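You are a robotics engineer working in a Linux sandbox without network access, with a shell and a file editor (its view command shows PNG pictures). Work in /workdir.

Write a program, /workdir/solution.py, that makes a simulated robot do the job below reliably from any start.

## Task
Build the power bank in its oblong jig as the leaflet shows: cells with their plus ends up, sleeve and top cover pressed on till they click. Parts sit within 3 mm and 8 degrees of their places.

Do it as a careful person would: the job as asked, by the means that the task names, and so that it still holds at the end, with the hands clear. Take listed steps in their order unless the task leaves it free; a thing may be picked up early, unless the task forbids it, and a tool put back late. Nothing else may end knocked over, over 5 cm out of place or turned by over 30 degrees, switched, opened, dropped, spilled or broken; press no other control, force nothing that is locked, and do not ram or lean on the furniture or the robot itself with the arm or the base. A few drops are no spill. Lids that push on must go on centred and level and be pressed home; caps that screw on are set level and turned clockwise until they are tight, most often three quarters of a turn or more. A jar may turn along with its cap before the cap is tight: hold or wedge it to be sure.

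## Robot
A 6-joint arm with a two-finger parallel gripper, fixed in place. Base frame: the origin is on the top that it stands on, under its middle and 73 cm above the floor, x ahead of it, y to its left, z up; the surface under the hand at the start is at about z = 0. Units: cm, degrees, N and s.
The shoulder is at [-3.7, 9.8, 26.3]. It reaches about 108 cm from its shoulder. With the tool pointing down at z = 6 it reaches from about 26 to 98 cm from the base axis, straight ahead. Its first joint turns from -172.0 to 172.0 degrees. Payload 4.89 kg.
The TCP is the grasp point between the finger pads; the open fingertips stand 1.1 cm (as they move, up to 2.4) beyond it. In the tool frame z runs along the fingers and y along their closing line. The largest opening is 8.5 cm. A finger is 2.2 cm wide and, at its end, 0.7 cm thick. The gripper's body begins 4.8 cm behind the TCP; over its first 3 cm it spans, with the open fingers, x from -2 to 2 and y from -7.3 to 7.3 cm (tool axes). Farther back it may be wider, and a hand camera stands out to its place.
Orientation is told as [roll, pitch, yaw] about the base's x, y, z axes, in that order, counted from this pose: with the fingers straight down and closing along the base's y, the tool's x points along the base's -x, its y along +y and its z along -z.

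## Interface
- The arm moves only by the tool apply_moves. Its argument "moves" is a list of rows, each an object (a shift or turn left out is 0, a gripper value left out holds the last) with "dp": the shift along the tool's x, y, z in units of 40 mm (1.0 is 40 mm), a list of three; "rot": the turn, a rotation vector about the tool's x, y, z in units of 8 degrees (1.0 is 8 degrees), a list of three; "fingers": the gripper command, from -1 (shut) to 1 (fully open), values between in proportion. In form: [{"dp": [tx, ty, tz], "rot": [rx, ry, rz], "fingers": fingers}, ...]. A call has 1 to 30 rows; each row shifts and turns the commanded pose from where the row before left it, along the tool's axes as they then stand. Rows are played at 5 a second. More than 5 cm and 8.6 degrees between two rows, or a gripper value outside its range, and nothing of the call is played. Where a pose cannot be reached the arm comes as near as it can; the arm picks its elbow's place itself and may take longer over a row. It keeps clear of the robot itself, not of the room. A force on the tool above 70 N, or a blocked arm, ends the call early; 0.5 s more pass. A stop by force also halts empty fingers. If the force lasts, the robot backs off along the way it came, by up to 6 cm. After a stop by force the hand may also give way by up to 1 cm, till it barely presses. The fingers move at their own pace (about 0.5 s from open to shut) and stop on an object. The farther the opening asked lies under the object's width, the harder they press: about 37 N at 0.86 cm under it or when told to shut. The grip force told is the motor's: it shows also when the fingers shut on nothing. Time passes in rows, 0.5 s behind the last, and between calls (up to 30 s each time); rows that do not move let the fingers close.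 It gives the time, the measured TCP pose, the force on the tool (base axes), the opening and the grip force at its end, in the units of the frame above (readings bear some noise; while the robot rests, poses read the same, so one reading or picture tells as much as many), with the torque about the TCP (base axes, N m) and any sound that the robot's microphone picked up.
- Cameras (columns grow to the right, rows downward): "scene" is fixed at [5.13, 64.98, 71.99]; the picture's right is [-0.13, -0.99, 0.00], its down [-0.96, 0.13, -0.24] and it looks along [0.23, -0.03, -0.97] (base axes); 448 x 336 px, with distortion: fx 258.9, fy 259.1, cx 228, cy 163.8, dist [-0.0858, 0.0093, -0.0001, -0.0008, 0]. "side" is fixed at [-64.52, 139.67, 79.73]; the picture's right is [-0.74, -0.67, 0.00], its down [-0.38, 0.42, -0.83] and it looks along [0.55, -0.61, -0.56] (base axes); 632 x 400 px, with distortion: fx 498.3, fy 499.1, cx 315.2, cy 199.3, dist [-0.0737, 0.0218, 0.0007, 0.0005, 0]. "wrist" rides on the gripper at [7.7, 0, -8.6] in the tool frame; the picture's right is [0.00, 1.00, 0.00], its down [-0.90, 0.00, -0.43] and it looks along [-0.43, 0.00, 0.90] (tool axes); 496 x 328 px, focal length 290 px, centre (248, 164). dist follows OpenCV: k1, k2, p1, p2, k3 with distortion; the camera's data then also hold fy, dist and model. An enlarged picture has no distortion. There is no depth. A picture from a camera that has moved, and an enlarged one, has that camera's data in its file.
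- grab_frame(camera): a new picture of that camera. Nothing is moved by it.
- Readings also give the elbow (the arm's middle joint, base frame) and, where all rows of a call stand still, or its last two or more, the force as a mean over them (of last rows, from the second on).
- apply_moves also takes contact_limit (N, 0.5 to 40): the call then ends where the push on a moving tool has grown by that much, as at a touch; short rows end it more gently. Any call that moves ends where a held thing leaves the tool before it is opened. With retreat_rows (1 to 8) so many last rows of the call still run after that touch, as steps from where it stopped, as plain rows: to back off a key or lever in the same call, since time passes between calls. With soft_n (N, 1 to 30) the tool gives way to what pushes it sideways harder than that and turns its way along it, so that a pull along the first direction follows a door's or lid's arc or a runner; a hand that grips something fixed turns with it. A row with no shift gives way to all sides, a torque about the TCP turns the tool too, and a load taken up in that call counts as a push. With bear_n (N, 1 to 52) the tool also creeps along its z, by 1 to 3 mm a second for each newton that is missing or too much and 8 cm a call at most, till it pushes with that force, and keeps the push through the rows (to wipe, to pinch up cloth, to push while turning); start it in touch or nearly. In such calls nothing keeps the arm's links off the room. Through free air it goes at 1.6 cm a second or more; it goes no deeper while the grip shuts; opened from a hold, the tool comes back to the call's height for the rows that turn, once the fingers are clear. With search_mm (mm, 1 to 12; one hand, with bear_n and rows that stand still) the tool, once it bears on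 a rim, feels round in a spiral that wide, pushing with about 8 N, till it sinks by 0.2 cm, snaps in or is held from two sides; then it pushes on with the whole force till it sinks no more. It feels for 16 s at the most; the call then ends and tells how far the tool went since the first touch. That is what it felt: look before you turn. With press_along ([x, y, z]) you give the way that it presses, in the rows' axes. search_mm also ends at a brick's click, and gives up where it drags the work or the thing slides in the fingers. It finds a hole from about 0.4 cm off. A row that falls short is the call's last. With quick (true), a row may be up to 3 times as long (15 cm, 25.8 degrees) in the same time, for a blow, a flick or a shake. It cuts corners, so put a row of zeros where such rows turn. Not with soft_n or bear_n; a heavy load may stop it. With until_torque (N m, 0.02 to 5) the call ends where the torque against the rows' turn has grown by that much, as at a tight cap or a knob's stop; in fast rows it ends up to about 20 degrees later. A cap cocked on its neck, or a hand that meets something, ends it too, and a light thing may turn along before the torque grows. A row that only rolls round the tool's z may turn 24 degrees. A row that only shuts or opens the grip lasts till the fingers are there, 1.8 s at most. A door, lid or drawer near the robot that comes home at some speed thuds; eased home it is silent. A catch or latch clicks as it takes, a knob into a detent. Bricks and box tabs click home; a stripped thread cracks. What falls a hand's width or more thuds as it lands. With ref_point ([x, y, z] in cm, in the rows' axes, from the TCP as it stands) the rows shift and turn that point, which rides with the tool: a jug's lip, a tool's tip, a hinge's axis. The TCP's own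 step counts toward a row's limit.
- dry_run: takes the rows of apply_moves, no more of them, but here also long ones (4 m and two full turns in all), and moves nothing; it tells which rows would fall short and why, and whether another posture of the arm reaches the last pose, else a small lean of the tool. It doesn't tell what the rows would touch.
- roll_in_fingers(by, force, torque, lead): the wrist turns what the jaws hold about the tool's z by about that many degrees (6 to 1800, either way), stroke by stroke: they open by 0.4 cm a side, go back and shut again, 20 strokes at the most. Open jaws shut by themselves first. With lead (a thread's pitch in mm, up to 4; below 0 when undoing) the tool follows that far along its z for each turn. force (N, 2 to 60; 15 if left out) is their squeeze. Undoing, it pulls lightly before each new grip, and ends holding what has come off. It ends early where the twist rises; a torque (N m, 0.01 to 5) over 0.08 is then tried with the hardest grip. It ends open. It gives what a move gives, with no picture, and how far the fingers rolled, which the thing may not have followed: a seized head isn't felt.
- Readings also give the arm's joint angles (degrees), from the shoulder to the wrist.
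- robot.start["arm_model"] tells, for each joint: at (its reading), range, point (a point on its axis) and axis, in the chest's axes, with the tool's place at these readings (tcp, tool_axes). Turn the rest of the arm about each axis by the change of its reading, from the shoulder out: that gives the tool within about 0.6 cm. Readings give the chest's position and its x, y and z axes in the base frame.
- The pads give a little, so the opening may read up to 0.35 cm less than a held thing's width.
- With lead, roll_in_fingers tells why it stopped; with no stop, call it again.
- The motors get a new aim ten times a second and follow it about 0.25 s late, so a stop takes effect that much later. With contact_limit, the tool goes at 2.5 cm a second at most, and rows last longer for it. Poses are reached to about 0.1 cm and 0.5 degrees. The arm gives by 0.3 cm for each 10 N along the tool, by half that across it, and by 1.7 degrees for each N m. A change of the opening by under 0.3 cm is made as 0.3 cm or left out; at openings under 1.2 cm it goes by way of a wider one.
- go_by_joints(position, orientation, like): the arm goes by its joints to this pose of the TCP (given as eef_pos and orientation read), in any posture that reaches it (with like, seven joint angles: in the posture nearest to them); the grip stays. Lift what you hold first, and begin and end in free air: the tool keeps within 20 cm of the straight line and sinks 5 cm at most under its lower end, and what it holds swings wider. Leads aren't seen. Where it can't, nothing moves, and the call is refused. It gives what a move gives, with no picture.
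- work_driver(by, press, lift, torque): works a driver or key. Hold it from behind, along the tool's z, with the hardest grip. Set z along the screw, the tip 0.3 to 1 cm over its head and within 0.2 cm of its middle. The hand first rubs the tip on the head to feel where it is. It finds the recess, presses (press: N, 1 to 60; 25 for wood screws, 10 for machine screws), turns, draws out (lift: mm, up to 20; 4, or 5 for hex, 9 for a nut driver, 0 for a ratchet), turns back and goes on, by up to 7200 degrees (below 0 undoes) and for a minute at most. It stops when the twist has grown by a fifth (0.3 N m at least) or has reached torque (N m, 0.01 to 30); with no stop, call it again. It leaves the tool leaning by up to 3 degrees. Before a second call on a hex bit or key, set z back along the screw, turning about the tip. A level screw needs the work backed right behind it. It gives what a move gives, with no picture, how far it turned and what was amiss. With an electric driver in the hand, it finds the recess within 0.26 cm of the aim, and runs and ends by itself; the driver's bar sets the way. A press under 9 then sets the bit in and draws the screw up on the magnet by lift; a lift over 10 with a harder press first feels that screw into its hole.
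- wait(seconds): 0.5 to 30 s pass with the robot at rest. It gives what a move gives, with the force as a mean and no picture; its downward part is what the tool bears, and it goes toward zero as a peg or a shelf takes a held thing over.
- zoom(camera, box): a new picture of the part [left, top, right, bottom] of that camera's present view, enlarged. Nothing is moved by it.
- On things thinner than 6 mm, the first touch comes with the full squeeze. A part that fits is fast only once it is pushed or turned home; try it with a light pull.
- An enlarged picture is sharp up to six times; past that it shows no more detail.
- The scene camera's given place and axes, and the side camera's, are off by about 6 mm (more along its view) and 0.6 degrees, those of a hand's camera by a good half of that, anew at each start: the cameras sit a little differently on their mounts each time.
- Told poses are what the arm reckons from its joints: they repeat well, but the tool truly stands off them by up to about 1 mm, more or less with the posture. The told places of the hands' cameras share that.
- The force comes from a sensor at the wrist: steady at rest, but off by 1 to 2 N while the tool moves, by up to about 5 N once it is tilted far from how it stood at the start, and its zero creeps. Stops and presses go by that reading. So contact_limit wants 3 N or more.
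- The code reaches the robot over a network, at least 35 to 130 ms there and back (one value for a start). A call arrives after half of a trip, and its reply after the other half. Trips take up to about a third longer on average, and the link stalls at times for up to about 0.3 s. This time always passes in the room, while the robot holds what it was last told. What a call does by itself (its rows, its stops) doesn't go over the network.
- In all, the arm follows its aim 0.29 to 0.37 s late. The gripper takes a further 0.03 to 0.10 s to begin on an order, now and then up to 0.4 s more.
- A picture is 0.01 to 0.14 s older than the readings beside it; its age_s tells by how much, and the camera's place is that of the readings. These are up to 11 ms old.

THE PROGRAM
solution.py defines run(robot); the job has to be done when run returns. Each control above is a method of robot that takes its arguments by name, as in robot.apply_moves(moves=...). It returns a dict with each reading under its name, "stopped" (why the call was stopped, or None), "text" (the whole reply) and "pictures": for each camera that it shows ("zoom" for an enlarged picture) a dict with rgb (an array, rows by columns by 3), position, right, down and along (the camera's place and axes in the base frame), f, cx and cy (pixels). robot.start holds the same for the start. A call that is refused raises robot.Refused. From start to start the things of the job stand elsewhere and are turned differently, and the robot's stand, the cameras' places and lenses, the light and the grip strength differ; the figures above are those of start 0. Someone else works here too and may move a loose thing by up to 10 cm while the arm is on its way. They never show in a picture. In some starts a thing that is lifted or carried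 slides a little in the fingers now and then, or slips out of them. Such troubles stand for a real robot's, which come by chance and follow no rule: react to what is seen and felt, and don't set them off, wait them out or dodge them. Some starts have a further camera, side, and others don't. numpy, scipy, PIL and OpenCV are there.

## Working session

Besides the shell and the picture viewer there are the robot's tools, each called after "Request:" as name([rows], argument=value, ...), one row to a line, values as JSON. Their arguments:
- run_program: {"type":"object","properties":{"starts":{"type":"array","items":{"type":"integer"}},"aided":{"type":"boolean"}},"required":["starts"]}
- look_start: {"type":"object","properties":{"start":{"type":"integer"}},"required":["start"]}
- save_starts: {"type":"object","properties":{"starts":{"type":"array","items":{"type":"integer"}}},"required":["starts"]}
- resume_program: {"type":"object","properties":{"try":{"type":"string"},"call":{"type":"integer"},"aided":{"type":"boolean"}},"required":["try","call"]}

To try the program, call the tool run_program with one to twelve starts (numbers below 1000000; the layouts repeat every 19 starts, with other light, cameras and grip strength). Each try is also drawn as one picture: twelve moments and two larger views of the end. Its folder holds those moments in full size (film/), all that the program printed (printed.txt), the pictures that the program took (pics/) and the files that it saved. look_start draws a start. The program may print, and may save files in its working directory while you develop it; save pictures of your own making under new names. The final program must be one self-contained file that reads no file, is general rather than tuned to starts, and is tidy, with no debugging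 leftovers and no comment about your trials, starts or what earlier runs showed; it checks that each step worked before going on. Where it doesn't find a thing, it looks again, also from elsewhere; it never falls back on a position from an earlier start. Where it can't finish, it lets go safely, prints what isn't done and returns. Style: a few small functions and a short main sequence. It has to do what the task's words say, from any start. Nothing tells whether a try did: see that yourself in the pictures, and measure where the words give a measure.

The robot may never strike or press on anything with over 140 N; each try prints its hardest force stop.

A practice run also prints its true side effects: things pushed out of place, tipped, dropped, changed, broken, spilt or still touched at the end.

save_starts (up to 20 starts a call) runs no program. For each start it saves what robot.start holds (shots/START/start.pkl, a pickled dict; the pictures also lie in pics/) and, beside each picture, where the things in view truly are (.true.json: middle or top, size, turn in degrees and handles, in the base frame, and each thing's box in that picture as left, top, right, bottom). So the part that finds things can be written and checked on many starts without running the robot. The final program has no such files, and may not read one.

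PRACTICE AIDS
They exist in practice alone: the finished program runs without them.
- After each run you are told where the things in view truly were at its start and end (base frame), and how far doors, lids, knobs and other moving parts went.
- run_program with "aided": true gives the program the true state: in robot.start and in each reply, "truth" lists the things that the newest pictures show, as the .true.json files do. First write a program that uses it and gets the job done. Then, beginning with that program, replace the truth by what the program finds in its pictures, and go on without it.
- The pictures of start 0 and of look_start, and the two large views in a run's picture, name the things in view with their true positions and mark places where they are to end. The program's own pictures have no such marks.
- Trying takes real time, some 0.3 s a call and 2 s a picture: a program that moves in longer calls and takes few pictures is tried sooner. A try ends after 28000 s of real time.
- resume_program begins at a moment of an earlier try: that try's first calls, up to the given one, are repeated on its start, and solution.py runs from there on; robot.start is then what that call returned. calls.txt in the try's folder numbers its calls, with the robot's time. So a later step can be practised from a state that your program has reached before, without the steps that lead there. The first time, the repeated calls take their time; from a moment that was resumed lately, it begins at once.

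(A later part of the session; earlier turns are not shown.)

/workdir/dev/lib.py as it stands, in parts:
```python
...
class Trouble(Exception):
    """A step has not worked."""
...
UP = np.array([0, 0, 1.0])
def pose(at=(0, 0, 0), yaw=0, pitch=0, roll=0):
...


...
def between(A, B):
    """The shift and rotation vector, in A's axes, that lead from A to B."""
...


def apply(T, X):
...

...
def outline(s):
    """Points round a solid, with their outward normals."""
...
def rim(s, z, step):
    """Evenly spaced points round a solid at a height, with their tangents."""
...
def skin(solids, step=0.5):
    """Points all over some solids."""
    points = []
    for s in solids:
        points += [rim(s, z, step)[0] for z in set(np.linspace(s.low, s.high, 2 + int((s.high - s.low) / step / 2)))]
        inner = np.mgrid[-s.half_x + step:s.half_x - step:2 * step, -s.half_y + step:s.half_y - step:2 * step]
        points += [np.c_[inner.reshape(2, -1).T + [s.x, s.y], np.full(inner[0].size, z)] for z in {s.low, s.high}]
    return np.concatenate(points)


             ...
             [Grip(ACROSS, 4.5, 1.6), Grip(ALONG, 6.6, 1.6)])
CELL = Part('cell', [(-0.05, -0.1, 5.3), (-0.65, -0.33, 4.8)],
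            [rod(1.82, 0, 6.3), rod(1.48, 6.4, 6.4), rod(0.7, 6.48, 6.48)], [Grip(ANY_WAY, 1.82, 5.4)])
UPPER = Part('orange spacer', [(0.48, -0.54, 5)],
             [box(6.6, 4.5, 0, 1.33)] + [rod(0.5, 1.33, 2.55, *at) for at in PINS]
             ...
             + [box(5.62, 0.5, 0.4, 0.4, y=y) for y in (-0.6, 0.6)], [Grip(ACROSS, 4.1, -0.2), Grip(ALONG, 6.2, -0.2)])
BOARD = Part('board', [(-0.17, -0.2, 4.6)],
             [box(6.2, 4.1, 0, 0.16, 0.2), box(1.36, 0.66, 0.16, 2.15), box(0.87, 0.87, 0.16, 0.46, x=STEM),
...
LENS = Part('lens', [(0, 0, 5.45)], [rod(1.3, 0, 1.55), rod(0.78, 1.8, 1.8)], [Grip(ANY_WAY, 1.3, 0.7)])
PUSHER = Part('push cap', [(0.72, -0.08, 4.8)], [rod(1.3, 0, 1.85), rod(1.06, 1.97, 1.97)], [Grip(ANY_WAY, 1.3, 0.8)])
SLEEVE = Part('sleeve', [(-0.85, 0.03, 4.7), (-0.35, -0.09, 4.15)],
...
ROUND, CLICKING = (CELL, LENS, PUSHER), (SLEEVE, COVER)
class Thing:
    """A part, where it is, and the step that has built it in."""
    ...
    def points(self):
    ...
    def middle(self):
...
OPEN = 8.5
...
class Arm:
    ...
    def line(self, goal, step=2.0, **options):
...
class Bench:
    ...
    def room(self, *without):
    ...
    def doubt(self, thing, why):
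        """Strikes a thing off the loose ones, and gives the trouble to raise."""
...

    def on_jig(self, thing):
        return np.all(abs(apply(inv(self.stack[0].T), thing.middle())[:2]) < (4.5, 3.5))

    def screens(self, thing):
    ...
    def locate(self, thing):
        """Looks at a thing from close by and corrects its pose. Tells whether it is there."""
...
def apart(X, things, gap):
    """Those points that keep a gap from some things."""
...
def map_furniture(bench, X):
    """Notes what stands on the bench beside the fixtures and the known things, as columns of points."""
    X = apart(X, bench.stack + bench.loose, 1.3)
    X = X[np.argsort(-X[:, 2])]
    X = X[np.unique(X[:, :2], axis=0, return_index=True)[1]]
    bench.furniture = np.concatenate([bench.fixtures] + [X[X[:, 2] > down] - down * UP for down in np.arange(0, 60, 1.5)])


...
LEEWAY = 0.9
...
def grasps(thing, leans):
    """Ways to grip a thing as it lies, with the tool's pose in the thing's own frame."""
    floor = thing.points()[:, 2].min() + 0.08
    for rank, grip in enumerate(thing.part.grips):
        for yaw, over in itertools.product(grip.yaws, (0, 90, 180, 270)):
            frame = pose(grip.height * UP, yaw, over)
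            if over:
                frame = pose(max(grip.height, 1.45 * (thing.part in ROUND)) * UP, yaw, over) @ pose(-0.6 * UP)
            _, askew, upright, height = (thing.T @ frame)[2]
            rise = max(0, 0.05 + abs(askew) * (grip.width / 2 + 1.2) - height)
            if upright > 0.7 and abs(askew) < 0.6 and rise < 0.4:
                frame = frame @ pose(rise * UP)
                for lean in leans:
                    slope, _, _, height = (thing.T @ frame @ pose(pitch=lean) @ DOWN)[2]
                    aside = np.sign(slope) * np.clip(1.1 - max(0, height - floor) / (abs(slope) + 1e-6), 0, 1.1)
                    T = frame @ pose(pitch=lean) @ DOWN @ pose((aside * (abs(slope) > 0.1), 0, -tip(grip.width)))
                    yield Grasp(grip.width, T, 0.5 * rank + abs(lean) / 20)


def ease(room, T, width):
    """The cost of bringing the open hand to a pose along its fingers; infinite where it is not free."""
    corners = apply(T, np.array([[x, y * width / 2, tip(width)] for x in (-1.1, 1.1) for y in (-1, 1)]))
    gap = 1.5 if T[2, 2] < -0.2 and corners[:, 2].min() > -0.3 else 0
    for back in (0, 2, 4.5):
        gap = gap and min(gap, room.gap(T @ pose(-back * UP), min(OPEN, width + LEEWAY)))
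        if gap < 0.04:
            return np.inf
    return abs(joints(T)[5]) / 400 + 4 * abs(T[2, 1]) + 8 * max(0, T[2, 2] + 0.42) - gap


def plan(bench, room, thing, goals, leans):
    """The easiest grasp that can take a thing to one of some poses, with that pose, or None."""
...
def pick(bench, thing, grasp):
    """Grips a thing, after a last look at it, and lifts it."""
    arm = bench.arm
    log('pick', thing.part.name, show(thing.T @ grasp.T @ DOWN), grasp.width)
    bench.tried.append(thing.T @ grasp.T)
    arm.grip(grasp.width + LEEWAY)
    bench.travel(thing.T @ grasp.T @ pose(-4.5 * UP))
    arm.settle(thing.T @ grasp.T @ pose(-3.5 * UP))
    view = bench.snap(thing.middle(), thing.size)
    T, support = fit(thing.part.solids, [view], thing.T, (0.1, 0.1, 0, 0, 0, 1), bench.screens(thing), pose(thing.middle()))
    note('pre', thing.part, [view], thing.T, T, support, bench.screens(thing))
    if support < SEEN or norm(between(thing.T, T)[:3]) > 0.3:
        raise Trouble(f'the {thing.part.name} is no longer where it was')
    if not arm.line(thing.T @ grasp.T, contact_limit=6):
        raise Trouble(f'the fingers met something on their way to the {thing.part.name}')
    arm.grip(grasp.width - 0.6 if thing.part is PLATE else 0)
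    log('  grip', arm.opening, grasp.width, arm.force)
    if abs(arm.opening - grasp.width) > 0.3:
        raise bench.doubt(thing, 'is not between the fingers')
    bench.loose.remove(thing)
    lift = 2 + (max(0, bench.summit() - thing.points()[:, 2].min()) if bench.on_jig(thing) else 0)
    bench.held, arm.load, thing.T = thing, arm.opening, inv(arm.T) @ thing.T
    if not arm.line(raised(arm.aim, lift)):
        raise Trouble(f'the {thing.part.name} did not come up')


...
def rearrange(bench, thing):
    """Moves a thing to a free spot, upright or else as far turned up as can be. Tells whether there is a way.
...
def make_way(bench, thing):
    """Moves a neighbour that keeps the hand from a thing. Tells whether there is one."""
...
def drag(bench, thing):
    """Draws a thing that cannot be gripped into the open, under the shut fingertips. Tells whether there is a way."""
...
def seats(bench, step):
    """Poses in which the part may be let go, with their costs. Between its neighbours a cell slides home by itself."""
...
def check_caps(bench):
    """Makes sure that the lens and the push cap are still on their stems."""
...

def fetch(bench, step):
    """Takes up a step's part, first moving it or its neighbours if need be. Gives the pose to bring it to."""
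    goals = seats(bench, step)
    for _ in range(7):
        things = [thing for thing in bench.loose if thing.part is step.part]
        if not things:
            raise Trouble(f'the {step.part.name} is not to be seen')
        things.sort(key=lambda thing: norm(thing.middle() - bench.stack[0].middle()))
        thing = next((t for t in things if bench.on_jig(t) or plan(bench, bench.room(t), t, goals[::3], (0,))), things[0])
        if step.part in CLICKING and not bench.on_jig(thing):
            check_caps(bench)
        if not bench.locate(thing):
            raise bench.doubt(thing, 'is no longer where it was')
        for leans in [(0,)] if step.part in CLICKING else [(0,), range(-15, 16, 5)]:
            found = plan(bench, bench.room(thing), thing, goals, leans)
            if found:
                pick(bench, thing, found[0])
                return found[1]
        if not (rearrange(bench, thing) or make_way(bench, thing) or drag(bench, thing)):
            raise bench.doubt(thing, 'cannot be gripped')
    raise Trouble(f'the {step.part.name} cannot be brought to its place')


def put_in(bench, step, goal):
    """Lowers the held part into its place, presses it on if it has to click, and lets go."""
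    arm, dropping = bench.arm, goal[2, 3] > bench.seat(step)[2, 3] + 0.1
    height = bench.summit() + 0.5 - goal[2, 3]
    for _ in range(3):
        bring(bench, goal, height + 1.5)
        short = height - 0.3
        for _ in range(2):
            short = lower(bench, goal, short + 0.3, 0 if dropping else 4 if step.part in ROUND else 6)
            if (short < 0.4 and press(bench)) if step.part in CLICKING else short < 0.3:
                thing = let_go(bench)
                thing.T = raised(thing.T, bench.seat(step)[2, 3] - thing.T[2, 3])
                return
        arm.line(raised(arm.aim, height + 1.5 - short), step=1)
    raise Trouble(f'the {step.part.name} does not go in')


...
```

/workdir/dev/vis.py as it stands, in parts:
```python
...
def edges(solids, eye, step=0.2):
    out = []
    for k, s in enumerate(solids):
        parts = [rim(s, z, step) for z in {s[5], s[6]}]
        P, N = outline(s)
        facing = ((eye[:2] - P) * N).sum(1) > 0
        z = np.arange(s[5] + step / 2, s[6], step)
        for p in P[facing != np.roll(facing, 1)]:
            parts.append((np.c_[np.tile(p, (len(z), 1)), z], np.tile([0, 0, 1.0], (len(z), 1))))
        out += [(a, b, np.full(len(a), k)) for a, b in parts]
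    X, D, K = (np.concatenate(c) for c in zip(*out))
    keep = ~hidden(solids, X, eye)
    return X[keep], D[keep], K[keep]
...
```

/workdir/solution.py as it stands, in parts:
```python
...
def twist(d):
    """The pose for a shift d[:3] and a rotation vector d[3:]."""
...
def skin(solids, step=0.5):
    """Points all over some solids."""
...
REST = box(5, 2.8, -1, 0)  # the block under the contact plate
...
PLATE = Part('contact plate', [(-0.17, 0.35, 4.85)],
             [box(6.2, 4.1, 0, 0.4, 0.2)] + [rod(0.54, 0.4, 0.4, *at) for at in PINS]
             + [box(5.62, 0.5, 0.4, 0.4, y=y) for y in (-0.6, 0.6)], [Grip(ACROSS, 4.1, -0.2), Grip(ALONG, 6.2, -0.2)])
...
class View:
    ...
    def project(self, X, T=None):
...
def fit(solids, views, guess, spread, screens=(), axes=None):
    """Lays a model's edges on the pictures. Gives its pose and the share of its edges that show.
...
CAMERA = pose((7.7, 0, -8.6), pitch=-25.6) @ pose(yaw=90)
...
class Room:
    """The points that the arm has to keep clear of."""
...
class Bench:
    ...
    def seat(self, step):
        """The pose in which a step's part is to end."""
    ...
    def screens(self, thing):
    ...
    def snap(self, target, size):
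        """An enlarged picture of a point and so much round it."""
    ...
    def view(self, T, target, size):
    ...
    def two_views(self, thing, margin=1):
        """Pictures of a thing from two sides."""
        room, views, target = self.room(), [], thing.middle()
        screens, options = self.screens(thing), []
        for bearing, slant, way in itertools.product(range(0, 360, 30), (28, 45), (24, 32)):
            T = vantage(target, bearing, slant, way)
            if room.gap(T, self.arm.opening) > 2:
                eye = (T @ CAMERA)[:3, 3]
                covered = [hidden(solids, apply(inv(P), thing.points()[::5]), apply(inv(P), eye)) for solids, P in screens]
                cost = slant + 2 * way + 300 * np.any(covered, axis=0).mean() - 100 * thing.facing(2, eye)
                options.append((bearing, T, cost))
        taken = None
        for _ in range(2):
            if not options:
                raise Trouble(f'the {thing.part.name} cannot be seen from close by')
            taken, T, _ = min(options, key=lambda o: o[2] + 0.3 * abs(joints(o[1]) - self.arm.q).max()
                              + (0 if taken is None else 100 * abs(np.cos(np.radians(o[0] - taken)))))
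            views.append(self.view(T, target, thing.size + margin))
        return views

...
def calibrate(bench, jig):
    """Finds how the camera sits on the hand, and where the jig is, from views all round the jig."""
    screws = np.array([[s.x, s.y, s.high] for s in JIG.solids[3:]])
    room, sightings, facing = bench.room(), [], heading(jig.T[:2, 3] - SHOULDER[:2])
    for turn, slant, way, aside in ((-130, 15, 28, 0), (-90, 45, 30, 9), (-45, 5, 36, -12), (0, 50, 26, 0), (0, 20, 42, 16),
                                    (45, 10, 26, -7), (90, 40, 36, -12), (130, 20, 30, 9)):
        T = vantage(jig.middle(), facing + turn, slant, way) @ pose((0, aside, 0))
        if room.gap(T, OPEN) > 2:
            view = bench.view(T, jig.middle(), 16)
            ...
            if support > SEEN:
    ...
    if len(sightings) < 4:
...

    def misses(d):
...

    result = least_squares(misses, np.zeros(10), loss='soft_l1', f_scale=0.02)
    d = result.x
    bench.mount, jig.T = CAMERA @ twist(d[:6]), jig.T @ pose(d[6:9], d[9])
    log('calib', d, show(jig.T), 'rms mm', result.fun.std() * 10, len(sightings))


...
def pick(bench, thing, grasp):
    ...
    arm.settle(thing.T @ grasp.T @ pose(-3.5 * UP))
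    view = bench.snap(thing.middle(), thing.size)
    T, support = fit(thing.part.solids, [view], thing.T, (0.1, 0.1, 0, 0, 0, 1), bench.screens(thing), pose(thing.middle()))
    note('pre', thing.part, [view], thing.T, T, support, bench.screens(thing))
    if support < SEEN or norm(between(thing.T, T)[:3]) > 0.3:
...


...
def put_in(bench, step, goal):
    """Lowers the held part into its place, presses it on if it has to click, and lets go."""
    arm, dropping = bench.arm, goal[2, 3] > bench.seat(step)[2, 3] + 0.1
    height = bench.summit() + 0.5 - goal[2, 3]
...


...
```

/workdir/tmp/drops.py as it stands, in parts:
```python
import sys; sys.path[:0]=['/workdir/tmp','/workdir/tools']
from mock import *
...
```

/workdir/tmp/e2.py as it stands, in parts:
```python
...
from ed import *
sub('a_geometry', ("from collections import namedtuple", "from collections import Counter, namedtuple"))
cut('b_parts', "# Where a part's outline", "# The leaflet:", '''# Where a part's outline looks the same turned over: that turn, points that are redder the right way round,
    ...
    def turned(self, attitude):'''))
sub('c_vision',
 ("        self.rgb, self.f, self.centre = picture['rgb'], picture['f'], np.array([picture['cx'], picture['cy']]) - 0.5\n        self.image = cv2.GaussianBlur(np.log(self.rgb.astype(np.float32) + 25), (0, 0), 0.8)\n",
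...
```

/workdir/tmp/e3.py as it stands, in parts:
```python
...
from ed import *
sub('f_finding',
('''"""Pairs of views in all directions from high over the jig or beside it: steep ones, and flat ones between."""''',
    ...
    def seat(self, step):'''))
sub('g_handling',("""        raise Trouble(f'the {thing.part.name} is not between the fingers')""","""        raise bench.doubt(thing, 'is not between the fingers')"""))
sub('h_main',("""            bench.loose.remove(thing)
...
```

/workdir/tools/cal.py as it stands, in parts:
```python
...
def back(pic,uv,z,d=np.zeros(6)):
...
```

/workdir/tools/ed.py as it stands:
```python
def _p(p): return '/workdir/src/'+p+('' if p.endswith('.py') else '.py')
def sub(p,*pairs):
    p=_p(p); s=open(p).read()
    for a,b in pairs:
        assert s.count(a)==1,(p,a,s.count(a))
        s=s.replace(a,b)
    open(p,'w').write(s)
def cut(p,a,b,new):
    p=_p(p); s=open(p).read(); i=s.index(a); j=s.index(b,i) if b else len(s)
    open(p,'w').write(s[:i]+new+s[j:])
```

View /workdir/tmp/a.png

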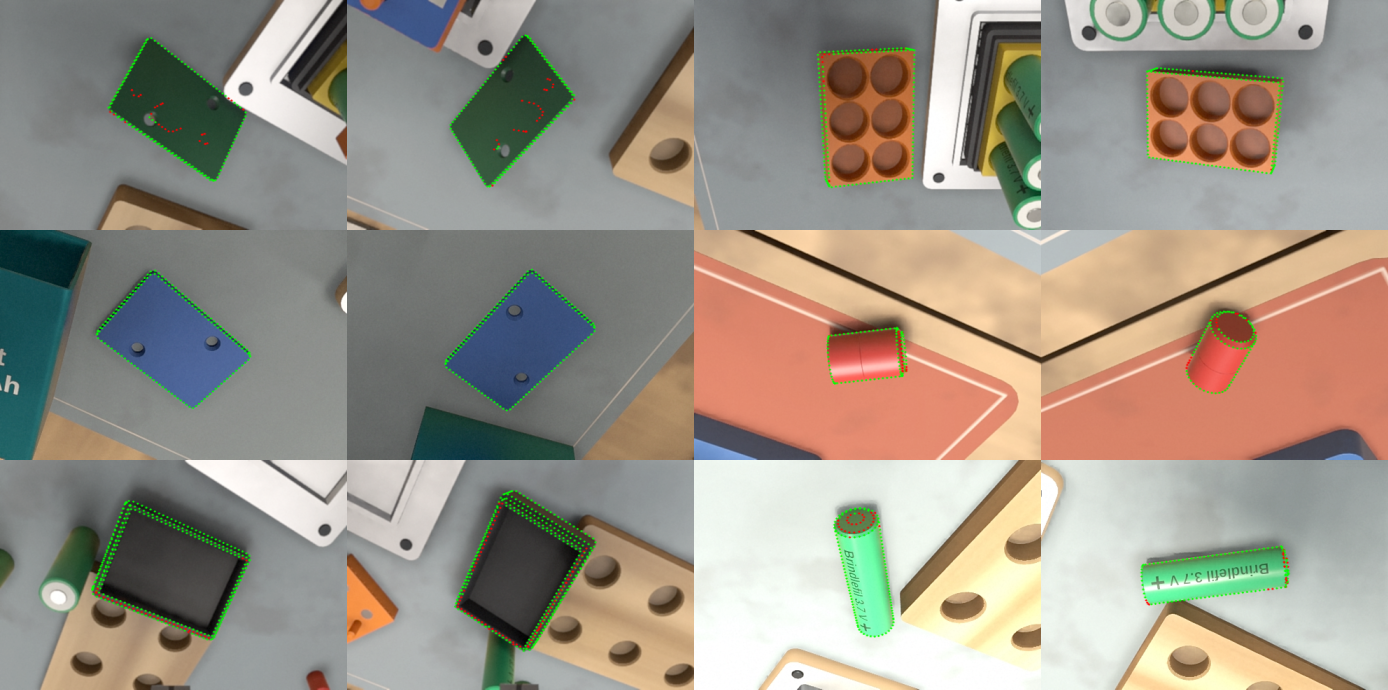

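```bash
cd /workdir && nproc && cat > tmp/e4.py <<'E'
import sys; sys.path[:0]=['/workdir/tools']
from ed import *
sub('a_geometry',
('''        points += [rim(s, z, step)[0] for z in set(np.linspace(s.low, s.high, 2 + int((s.high - s.low) / step / 2)))]
''','''        ring = np.r_[rim(s, 0, step)[0][:, :2], outline(s)[0][22::45]]
        for z in set(np.linspace(s.low, s.high, 2 + int((s.high - s.low) / step / 2))):
            points.append(np.c_[ring, np.full(len(ring), z)])
'''))
sub('b_parts',
("[(-0.05, -0.1, 5.3), (-0.65, -0.33, 4.8)]","[(-0.05, -0.1, 5.3), (-0.7, -0.35, 4.9)]"),
("[(0.48, -0.54, 5)]","[(0.48, -0.54, 5), (0.54, -0.42, 4.45)]"),
("[(-0.17, -0.2, 4.6)]","[(-0.17, -0.2, 4.6), (-0.38, -0.28, 4.1)]"),
("[(0.72, -0.08, 4.8)]","[(0.78, -0.08, 4.8)]"))
sub('f_finding',
('''    X = apart(X, bench.stack + bench.loose, 1.3)
    X = X[np.argsort(-X[:, 2])]
''','''    X = apart(X, bench.stack + bench.loose, 1.3)
    X = X[~bench.over_jig(X, 1.5)]
    X = X[np.argsort(-X[:, 2])]
'''))
sub('e_bench',
('''    def on_jig(self, thing):
        return np.all(abs(apply(inv(self.stack[0].T), thing.middle())[:2]) < (4.5, 3.5))
''','''    def over_jig(self, X, margin=0):
        """Which points lie over the jig's pocket."""
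        return np.all(abs(apply(inv(self.stack[0].T), X)[..., :2]) - margin < (4.5, 3.5), axis=-1)
'''))
sub('g_handling',
("rise < 0.4:","rise < 0.33:"),
('''    for back in (0, 2, 4.5):
        gap = gap and min(gap, room.gap(T @ pose(-back * UP), min(OPEN, width + LEEWAY)))
''','''    for back, spare in ((0, LEEWAY), (2, LEEWAY), (4.5, LEEWAY), (0, 0)):
        gap = gap and min(gap, room.gap(T @ pose(-back * UP), min(OPEN, width + spare)))
'''),
('''    if not arm.line(thing.T @ grasp.T, contact_limit=6):
''','''    arm.line(thing.T @ grasp.T, contact_limit=6)
    if norm(between(thing.T @ grasp.T, arm.T)[:3]) > 0.35:
'''),
("if bench.on_jig(thing) else 0)","if bench.over_jig(thing.middle()) else 0)"))
cut('h_main','def fetch','def put_in','''def choose(bench, step):
    """The loose thing to use for a step: one that lies on the jig, or else the nearest that can be taken as it is."""
    things = [thing for thing in bench.loose if thing.part is step.part]
    if not things:
        raise Trouble(f'the {step.part.name} is not to be seen')
    things.sort(key=lambda thing: norm(thing.middle() - bench.stack[0].middle()))
    for thing in things:
        if bench.over_jig(thing.middle()) or plan(bench, bench.room(thing), thing, seats(bench, step)[::3], (0,)):
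            return thing
    return things[0]


def fetch(bench, step):
    """Takes up a step's part, first moving it or what is in the way if need be. Gives the pose to bring it to."""
    goals = seats(bench, step)
    for _ in range(7):
        thing, seated = choose(bench, step), Thing(step.part, goals[-1][1])
        if step.part in CLICKING and not bench.over_jig(thing.middle()):
            check_caps(bench)
        if not bench.locate(thing):
            raise bench.doubt(thing, 'is no longer where it was')
        for leans in [(0,)] if step.part in CLICKING else [(0,), range(-15, 16, 5)]:
            found = plan(bench, bench.room(thing), thing, goals, leans)
            if found:
                pick(bench, thing, found[0])
                return found[1]
        if not plan(bench, bench.room(thing), seated, goals, (0,)):
            if not make_way(bench, seated):
                raise Trouble('the hand cannot get to the jig')
        elif not (rearrange(bench, thing) or make_way(bench, thing) or drag(bench, thing)):
            raise bench.doubt(thing, 'cannot be gripped')
    raise Trouble(f'the {step.part.name} cannot be brought to its place')


''')
E
python3 tmp/e4.py && python3 tools/build.py lib && grep -n "on_jig" src/* tmp/mock.py tmp/drops.py; cat tmp/mock.py
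```

```text
2
lib 1404 lines
tmp/drops.py:39:            if b.room(t).tree.query(t.points())[0].min()>.5 and not b.on_jig(t): break
import sys,time,os; sys.path[:0]=['/workdir/tools']
from sv import *
os.chdir('/workdir/tmp')
def bench_of(L):
    d=pickle.load(open(f'/workdir/tmp/stock{L}.pkl','rb'))
    b=Bench.__new__(Bench); b.stack=[Thing(JIG,d['J'])]; b.furniture=d['furniture']; b.doubted=[]; b.tried=[]; b.held=None; b.mount=CAMERA
    b.loose=[Thing(PARTS[n],T) for n,T in d['loose']]
    for t in b.loose:
        u=min((u for u in d['truth'] if NAMES.get(u['name']) is t.part),key=lambda u:norm(t.middle()-u['centre']))
        sh=np.array(u['centre'])-t.middle()
        if norm(sh)>1: 
            t.T=pose(sh*[1,1,0])@t.T; b.furniture=b.furniture[distance(t.part.solids, apply(inv(t.T), b.furniture)) > 1.3]
        if t.part is not BOARD or abs(t.T[2,2])>.999:
            t.T=pose(t.middle()*[1,1,0]+UP*(t.part is PLATE))@t.resting(squared(t.T))
    jig=b.stack[0]
    tall = apply(inv(jig.T), b.furniture[b.furniture[:, 2] > 14])
    if np.median(tall[:, 1]) < 0: jig.T = jig.T @ pose(yaw=180)
    corners = np.concatenate([jig.points()] + [thing.middle()[None] for thing in b.loose])
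    sides = ConvexHull(corners[:, :2]).equations
    grid = apply(jig.T, np.mgrid[-40:41:2, -24:25:2, 0:1].reshape(3, -1).T) * [1, 1, 0]
    b.spots = [at for at in grid if (sides @ [*at[:2], 1]).max() < -1 and 40 < norm((at - SHOULDER)[:2]) < 85]
    b.locate=lambda t: True; b.travel=lambda T: EV.append(('drag',round(angle(T[:3,2],-UP)),0)); b.arm=NS(grip=lambda o:0,line=lambda *a,**k:1,aim=np.eye(4),T=np.eye(4),force=0)
    return b
EV=[]
def m_pick(b,t,g):
    b.loose.remove(t); b.held=t; EV.append((t.part.name,round(angle((t.T@g.T)[:3,2],-UP)),round(b.room().gap(t.T@g.T,min(OPEN,g.width+LEEWAY)),2)))
def m_lower(b,goal,h,f):
    t=b.held; t.T=goal; tilt=angle(goal[:3,2],UP); EV[-1]+=('moved',round(tilt))
    if 1<tilt<89: t.T=pose(t.middle()*[1,1,0])@t.resting(squared(t.T) if tilt>60 and t.part is LOWER else pose(yaw=heading(goal[:3,0])))
def m_let(b):
    t=b.held; b.loose.append(t); b.held=None; return t
lib.bring=lib.check_caps=lambda *a:0; lib.pick=m_pick; lib.lower=m_lower; lib.let_go=m_let; lib.log=lambda *a:None
if __name__=='__main__':
  for L in map(int,sys.argv[1:]):
    b=bench_of(L); EV.clear(); t0=time.time(); fails=[]
    for step in LEAFLET:
        try:
            goal=fetch(b,step); t=b.held; b.held=None
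            pass
        except Trouble as e:
            t=next(t for t in b.loose if t.part is step.part); b.loose.remove(t); goal=b.seat(step); fails.append((str(e),np.round(t.middle()-SHOULDER).tolist()))
        t.T=raised(goal,b.seat(step)[2,3]-goal[2,3]); t.step=step; b.stack.append(t)
    print(L,round(time.time()-t0),[e for e in EV if len(e)>3 or e[2]<.3],'FAIL' if fails else '',fails or '',flush=True)
```

```bash
cd /workdir && grep -h "PUT contact plate\|PLACED contact" runs/02[146]_*/log.txt | cut -c9-120 | head -24; for L in "0 3 6 9 12 15 18" ; do timeout 550 python3 tmp/mock.py $L; done
```

```text
  PUT contact plate [0.01, 0.02, 0.06, -0.07, 0.03, 0.37] [-0.1, -0.1, 0.4] False
PLACED contact plate True [0.01, 0.03, 0.01, 0.0, -0.0, 0.17] [-0.02, -0.0, 8.29, 179.98, -0.0, 0.0]
  PUT contact plate [0.02, -0.01, 0.15, 0.04, -0.13, -0.0] [-0.2, 0.5, 0.2] False
PLACED contact plate True [0.02, -0.0, 0.0, 0.0, 0.0, 0.15] [0.07, 0.06, 8.28, -0.2, 0.0, 0.0]
  PUT contact plate [0.04, 0.02, -0.02, 0.17, -0.07, 0.09] [-0.5, -0.3, 1.4] False
PLACED contact plate True [-0.03, 0.03, 0.05, -0.0, 0.0, 0.06] [0.04, -0.05, 8.33, -179.71, 0.0, -0.0]
  PUT contact plate [0.02, 0.02, 0.09, -0.16, -0.08, 0.09] [-0.2, -0.2, 2.2] False
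PLACED contact plate True [0.04, -0.0, -0.01, 0.0, -0.0, 0.05] [0.01, 0.01, 8.27, -179.78, -0.0, 0.0]
  PUT contact plate [-0.06, 0.07, 0.18, 0.41, -0.36, -0.01] [0.5, 1.1, 1.3] False
PLACED contact plate True [-0.06, 0.05, -0.01, 0.0, 0.0, 0.1] [0.05, -0.02, 8.27, 179.68, 0.0, 0.0]
  PUT contact plate [-0.02, 0.0, 0.07, 0.26, -0.1, -0.01] [0.7, -1.0, 0.8] False
PLACED contact plate True [-0.02, 0.02, 0.01, 0.0, -0.0, 0.1] [-0.05, 0.05, 8.29, -179.77, -0.0, 0.0]
  PUT contact plate [0.06, 0.03, 0.05, 0.04, -0.12, 0.0] [-0.6, 0.4, 0.4] False
PLACED contact plate True [0.02, 0.03, -0.02, 0.0, 0.0, -0.01] [-0.07, 0.06, 8.26, 0.4, 0.0, 0.0]
  PUT contact plate [0.04, 0.0, 0.03, -0.07, 0.04, 0.02] [0.2, -0.6, 0.9] False
PLACED contact plate True [0.02, 0.0, 0.02, -0.0, -0.0, 0.14] [-0.04, 0.1, 8.3, -0.11, -0.0, -0.0]
  PUT contact plate [0.03, -0.01, 0.06, -0.3, -0.14, -0.09] [-0.6, 0.0, -0.3] False
PLACED contact plate True [0.0, -0.01, -0.01, 0.0, -0.0, -0.13] [-0.02, 0.06, 8.27, -179.88, -0.0, 0.0]
  PUT contact plate [0.12, -0.04, -0.02, -0.31, -0.21, 0.15] [-0.3, -0.9, 1.1] False
PLACED contact plate True [0.07, -0.01, 0.02, 0.0, -0.0, 0.0] [-0.06, -0.01, 8.3, -179.88, -0.0, 0.0]
  PUT contact plate [0.03, -0.01, 0.15, 0.16, -0.22, 0.09] [0.8, 0.6, 1.1] False
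PLACED contact plate True [0.04, -0.01, -0.01, -0.0, 0.0, -0.03] [-0.06, 0.04, 8.27, -179.94, 0.0, -0.0]
  PUT contact plate [0.01, -0.01, -0.05, -0.15, 0.03, -0.14] [0.0, -0.5, 1.0] False
PLACED contact plate True [0.06, -0.03, -0.04, 0.0, -0.0, -0.08] [0.0, 0.07, 8.24, -0.01, -0.0, 0.0]
0 42 [('yellow spacer', 20, np.float64(2.0), 'moved', 0), ('sleeve', 40, np.float64(1.87), 'moved', 0)]  
3 49 [('contact plate', 35, np.float64(2.2), 'moved', 0), ('drag', 40, 0), ('sleeve', 25, np.float64(3.62), 'moved', 90), ('sleeve', 25, np.float64(4.65), 'moved', 0)]  
6 65 [('yellow spacer', 20, np.float64(2.05), 'moved', 0), ('sleeve', 30, np.float64(0.65), 'moved', 0)]  
9 49 [('yellow spacer', 15, np.float64(6.72), 'moved', 0), ('sleeve', 25, np.float64(3.86), 'moved', 0)]  
12 63 [('lens', 20, np.float64(4.65), 'moved', 0), ('sleeve', 0, np.float64(4.26), 'moved', 90), ('sleeve', 15, np.float64(0.96), 'moved', 0)]  
15 53 [('push cap', 30, np.float64(0.98), 'moved', 0), ('drag', 35, 0), ('sleeve', 30, np.float64(4.57), 'moved', 0)]  
18 53 [('lens', 20, np.float64(1.41), 'moved', 0), ('sleeve', 25, np.float64(3.0), 'moved', 90), ('sleeve', 25, np.float64(4.65), 'moved', 0), ('top cover', 20, np.float64(3.84), 'moved', 0)]  
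```

```bash
cd /workdir && (timeout 570 python3 tmp/mock.py 1 4 7 10 13 16 > tmp/m1.txt &  timeout 570 python3 tmp/mock.py 2 5 8 11 14 17 > tmp/m2.txt; wait); cat tmp/m1.txt tmp/m2.txt
```

```text
1 73 [('cell', 0, np.float64(2.74), 'moved', 0), ('yellow spacer', 35, np.float64(2.72), 'moved', 0), ('sleeve', 20, np.float64(0.36), 'moved', 0)]  
4 55 [('sleeve', 25, np.float64(2.16), 'moved', 90), ('sleeve', 25, np.float64(4.65), 'moved', 0)]  
7 42 [('sleeve', 25, np.float64(0.35), 'moved', 0)]  
10 53 [('drag', 50, 0), ('sleeve', 25, np.float64(3.52), 'moved', 0)]  
13 47 [('sleeve', 25, np.float64(4.65), 'moved', 0)]  
16 44 [('sleeve', 25, np.float64(1.39), 'moved', 90), ('sleeve', 25, np.float64(4.65), 'moved', 0)]  
2 58 [('bottom cap', 0, np.float64(0.12)), ('sleeve', 30, np.float64(2.85), 'moved', 90), ('sleeve', 25, np.float64(4.65), 'moved', 0)]  
5 54 [('sleeve', 25, np.float64(2.3), 'moved', 0)]  
8 54 [('lens', 20, np.float64(1.55), 'moved', 0), ('sleeve', 30, np.float64(2.54), 'moved', 90), ('sleeve', 25, np.float64(4.65), 'moved', 0)]  
11 46 [('sleeve', 5, np.float64(2.87), 'moved', 90), ('sleeve', 30, np.float64(0.18), 'moved', 0)]  
14 33 [('sleeve', 0, np.float64(6.76), 'moved', 90), ('sleeve', 25, np.float64(4.65), 'moved', 0)]  
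17 58 [('drag', 25, 0), ('sleeve', 20, np.float64(2.15), 'moved', 90), ('sleeve', 25, np.float64(4.65), 'moved', 0)]  
```

```bash
cd /workdir && python3 - <<'E'
import sys; sys.path[:0]=['/workdir/tools']
from ed import *
sub('h_main',("goal[2, 3] > bench.seat(step)[2, 3] + 0.1","goal[2, 3] > bench.seat(step)[2, 3] + 1"))
E
python3 tools/build.py final && python3 tools/names.py solution.py | grep -v "unused local"; awk 'length>120 {print FILENAME":"FNR": "$0}' solution.py; python3 -m pyflakes solution.py 2>&1 | head; grep -n "^ *#\|  # " solution.py
```

```text
final 1335 lines
unused globals {'run'}
long lines [280, 530, 630, 700, 713, 855, 964, 986, 1056, 1133, 1310]
solution.py:280:         found += [(np.c_[np.tile(p, (len(z), 1)), z], np.tile(UP, (len(z), 1))) for p in P[facing != np.roll(facing, 1)]]
solution.py:530:         return Room(np.concatenate([self.furniture] + [t.points() for t in self.stack + self.loose if t not in without]))
solution.py:630:                 covered = [hidden(solids, apply(inv(P), thing.points()[::5]), apply(inv(P), eye)) for solids, P in screens]
solution.py:700:     for turn, slant, way, aside in ((-130, 15, 28, 0), (-90, 45, 30, 9), (-45, 5, 36, -12), (0, 50, 26, 0), (0, 20, 42, 16),
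solution.py:713:         return np.concatenate([(v.project(X, v.tool @ CAMERA @ twist(d[:6])) - uv).ravel() * 30 / v.f for v, uv in sightings]
solution.py:855:     bench.furniture = np.concatenate([bench.fixtures] + [X[X[:, 2] > down] - down * UP for down in np.arange(0, 60, 1.5)])
solution.py:964:     """Turns the jig's pose so that its y points to the leaflet, and fences off the back, where walls and signs may be."""
solution.py:986:     bench.fixtures = np.concatenate([bench.furniture] + [apply(t.T, skin([REST])) for t in bench.loose if t.part is PLATE])
solution.py:1056:     T, support = fit(thing.part.solids, [view], thing.T, (0.1, 0.1, 0, 0, 0, 1), bench.screens(thing), pose(thing.middle()))
solution.py:1133:     """Poses on the free spots for a thing in some attitude, with costs. Lying, it is best put with its top to the arm."""
solution.py:1310:     """Builds in part after part. After any trouble it looks over the whole bench again, from one place after another."""
python3.13: No module named pyflakes
19:# ------------------------------------------------------------------ geometry
124:# ------------------------------------------------------------------ the parts
126:# A tint is log(red / green), log(blue / green) and log(brightness).
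127:# A grip tells the yaws of the closing line, the width across it and the height of the fingertips.
138:REST = box(5, 2.8, -1, 0)  # the block under the contact plate
167:# Where a part's outline looks the same turned over: that turn, points that are redder the right way round,
168:# the axis along which they face, and a redness between that of these points and that of their counterparts.
175:# The leaflet: each part is lined up with an earlier one and sits at a height over the bench, in one of some yaws.
176:# Seen from the front of the bench, x runs to the right.
213:# ------------------------------------------------------------------ pictures
215:SEEN = 0.6  # the share of a thing's edges that have to show
361:# ------------------------------------------------------------------ the arm
495:# ------------------------------------------------------------------ moving over the bench and looking at it
721:# ------------------------------------------------------------------ finding things
993:# ------------------------------------------------------------------ handling
1197:# ------------------------------------------------------------------ the job
```

```bash
cd /workdir && cat > tmp/e5.py <<'E'
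import sys; sys.path[:0]=['/workdir/tools']
from ed import *
sub('c_vision',('''        found += [(np.c_[np.tile(p, (len(z), 1)), z], np.tile(UP, (len(z), 1))) for p in P[facing != np.roll(facing, 1)]]
''','''        for p in P[facing != np.roll(facing, 1)]:
            found.append((np.c_[np.tile(p, (len(z), 1)), z], np.tile(UP, (len(z), 1))))
'''))
sub('e_bench',('''        return Room(np.concatenate([self.furniture] + [t.points() for t in self.stack + self.loose if t not in without]))
''','''        things = [thing for thing in self.stack + self.loose if thing not in without]
        return Room(np.concatenate([self.furniture] + [thing.points() for thing in things]))
'''),
('''        screens, options = self.screens(thing), []
''','''        screens, X, options = self.screens(thing), thing.points()[::5], []
'''),
("apply(inv(P), thing.points()[::5]), apply","apply(inv(P), X), apply"),
('''    for turn, slant, way, aside in ((-130, 15, 28, 0), (-90, 45, 30, 9), (-45, 5, 36, -12), (0, 50, 26, 0), (0, 20, 42, 16),
                                    (45, 10, 26, -7), (90, 40, 36, -12), (130, 20, 30, 9)):
''','''    for turn, slant, way, aside in ((-130, 15, 28, 0), (-90, 45, 30, 9), (-45, 5, 36, -12), (0, 50, 26, 0),
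                                    (0, 20, 42, 16), (45, 10, 26, -7), (90, 40, 36, -12), (130, 20, 30, 9)):
'''),
('''        return np.concatenate([(v.project(X, v.tool @ CAMERA @ twist(d[:6])) - uv).ravel() * 30 / v.f for v, uv in sightings]
                              + [0.02 * d[:6], 0.5 * X[:1, 2] - 0.55])
''','''        off = [(view.project(X, view.tool @ CAMERA @ twist(d[:6])) - uv) * 30 / view.f for view, uv in sightings]
        return np.r_[np.ravel(off), 0.02 * d[:6], 0.5 * X[0, 2] - 0.55]
'''),
('''    result = least_squares(misses, np.zeros(10), loss='soft_l1', f_scale=0.02)
    d = result.x
''','''    d = least_squares(misses, np.zeros(10), loss='soft_l1', f_scale=0.02).x
'''),
("result.fun.std() * 10","misses(np.r_[d[:6], 0, 0, 0, 0]).std() * 10"))
sub('f_finding',('''    bench.furniture = np.concatenate([bench.fixtures] + [X[X[:, 2] > down] - down * UP for down in np.arange(0, 60, 1.5)])
''','''    columns = [X[X[:, 2] > down] - down * UP for down in np.arange(0, 60, 1.5)]
    bench.furniture = np.concatenate([bench.fixtures] + columns)
'''),
('''"""Turns the jig's pose so that its y points to the leaflet, and fences off the back, where walls and signs may be."""''',
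 '''"""Turns the jig's pose so that its y points to the leaflet, and fences off the walls and signs at the back."""'''),
('''    bench.fixtures = np.concatenate([bench.furniture] + [apply(t.T, skin([REST])) for t in bench.loose if t.part is PLATE])
''','''    rests = [apply(thing.T, skin([REST])) for thing in bench.loose if thing.part is PLATE]
    bench.fixtures = np.concatenate([bench.furniture] + rests)
'''))
sub('g_handling',('''    view = bench.snap(thing.middle(), thing.size)
    T, support = fit(thing.part.solids, [view], thing.T, (0.1, 0.1, 0, 0, 0, 1), bench.screens(thing), pose(thing.middle()))
''','''    view, axes = bench.snap(thing.middle(), thing.size), pose(thing.middle())
    T, support = fit(thing.part.solids, [view], thing.T, (0.1, 0.1, 0, 0, 0, 1), bench.screens(thing), axes)
'''),
('''"""Poses on the free spots for a thing in some attitude, with costs. Lying, it is best put with its top to the arm."""''',
 '''"""Poses on free spots for a thing in some attitude, with costs. Lying, it is best put with its top to the arm."""'''))
sub('h_main',('''"""Builds in part after part. After any trouble it looks over the whole bench again, from one place after another."""''',
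'''"""Builds in part after part. After any trouble it looks over the bench again, from one place after another."""'''))
E
python3 tmp/e5.py && python3 tools/build.py final && python3 tools/names.py solution.py | grep -v "unused local"; python3 tools/build.py dev; cp -r src tmp/src_v6
```

```text
final 1338 lines
unused globals {'run'}
long lines []
dev 1407 lines
```

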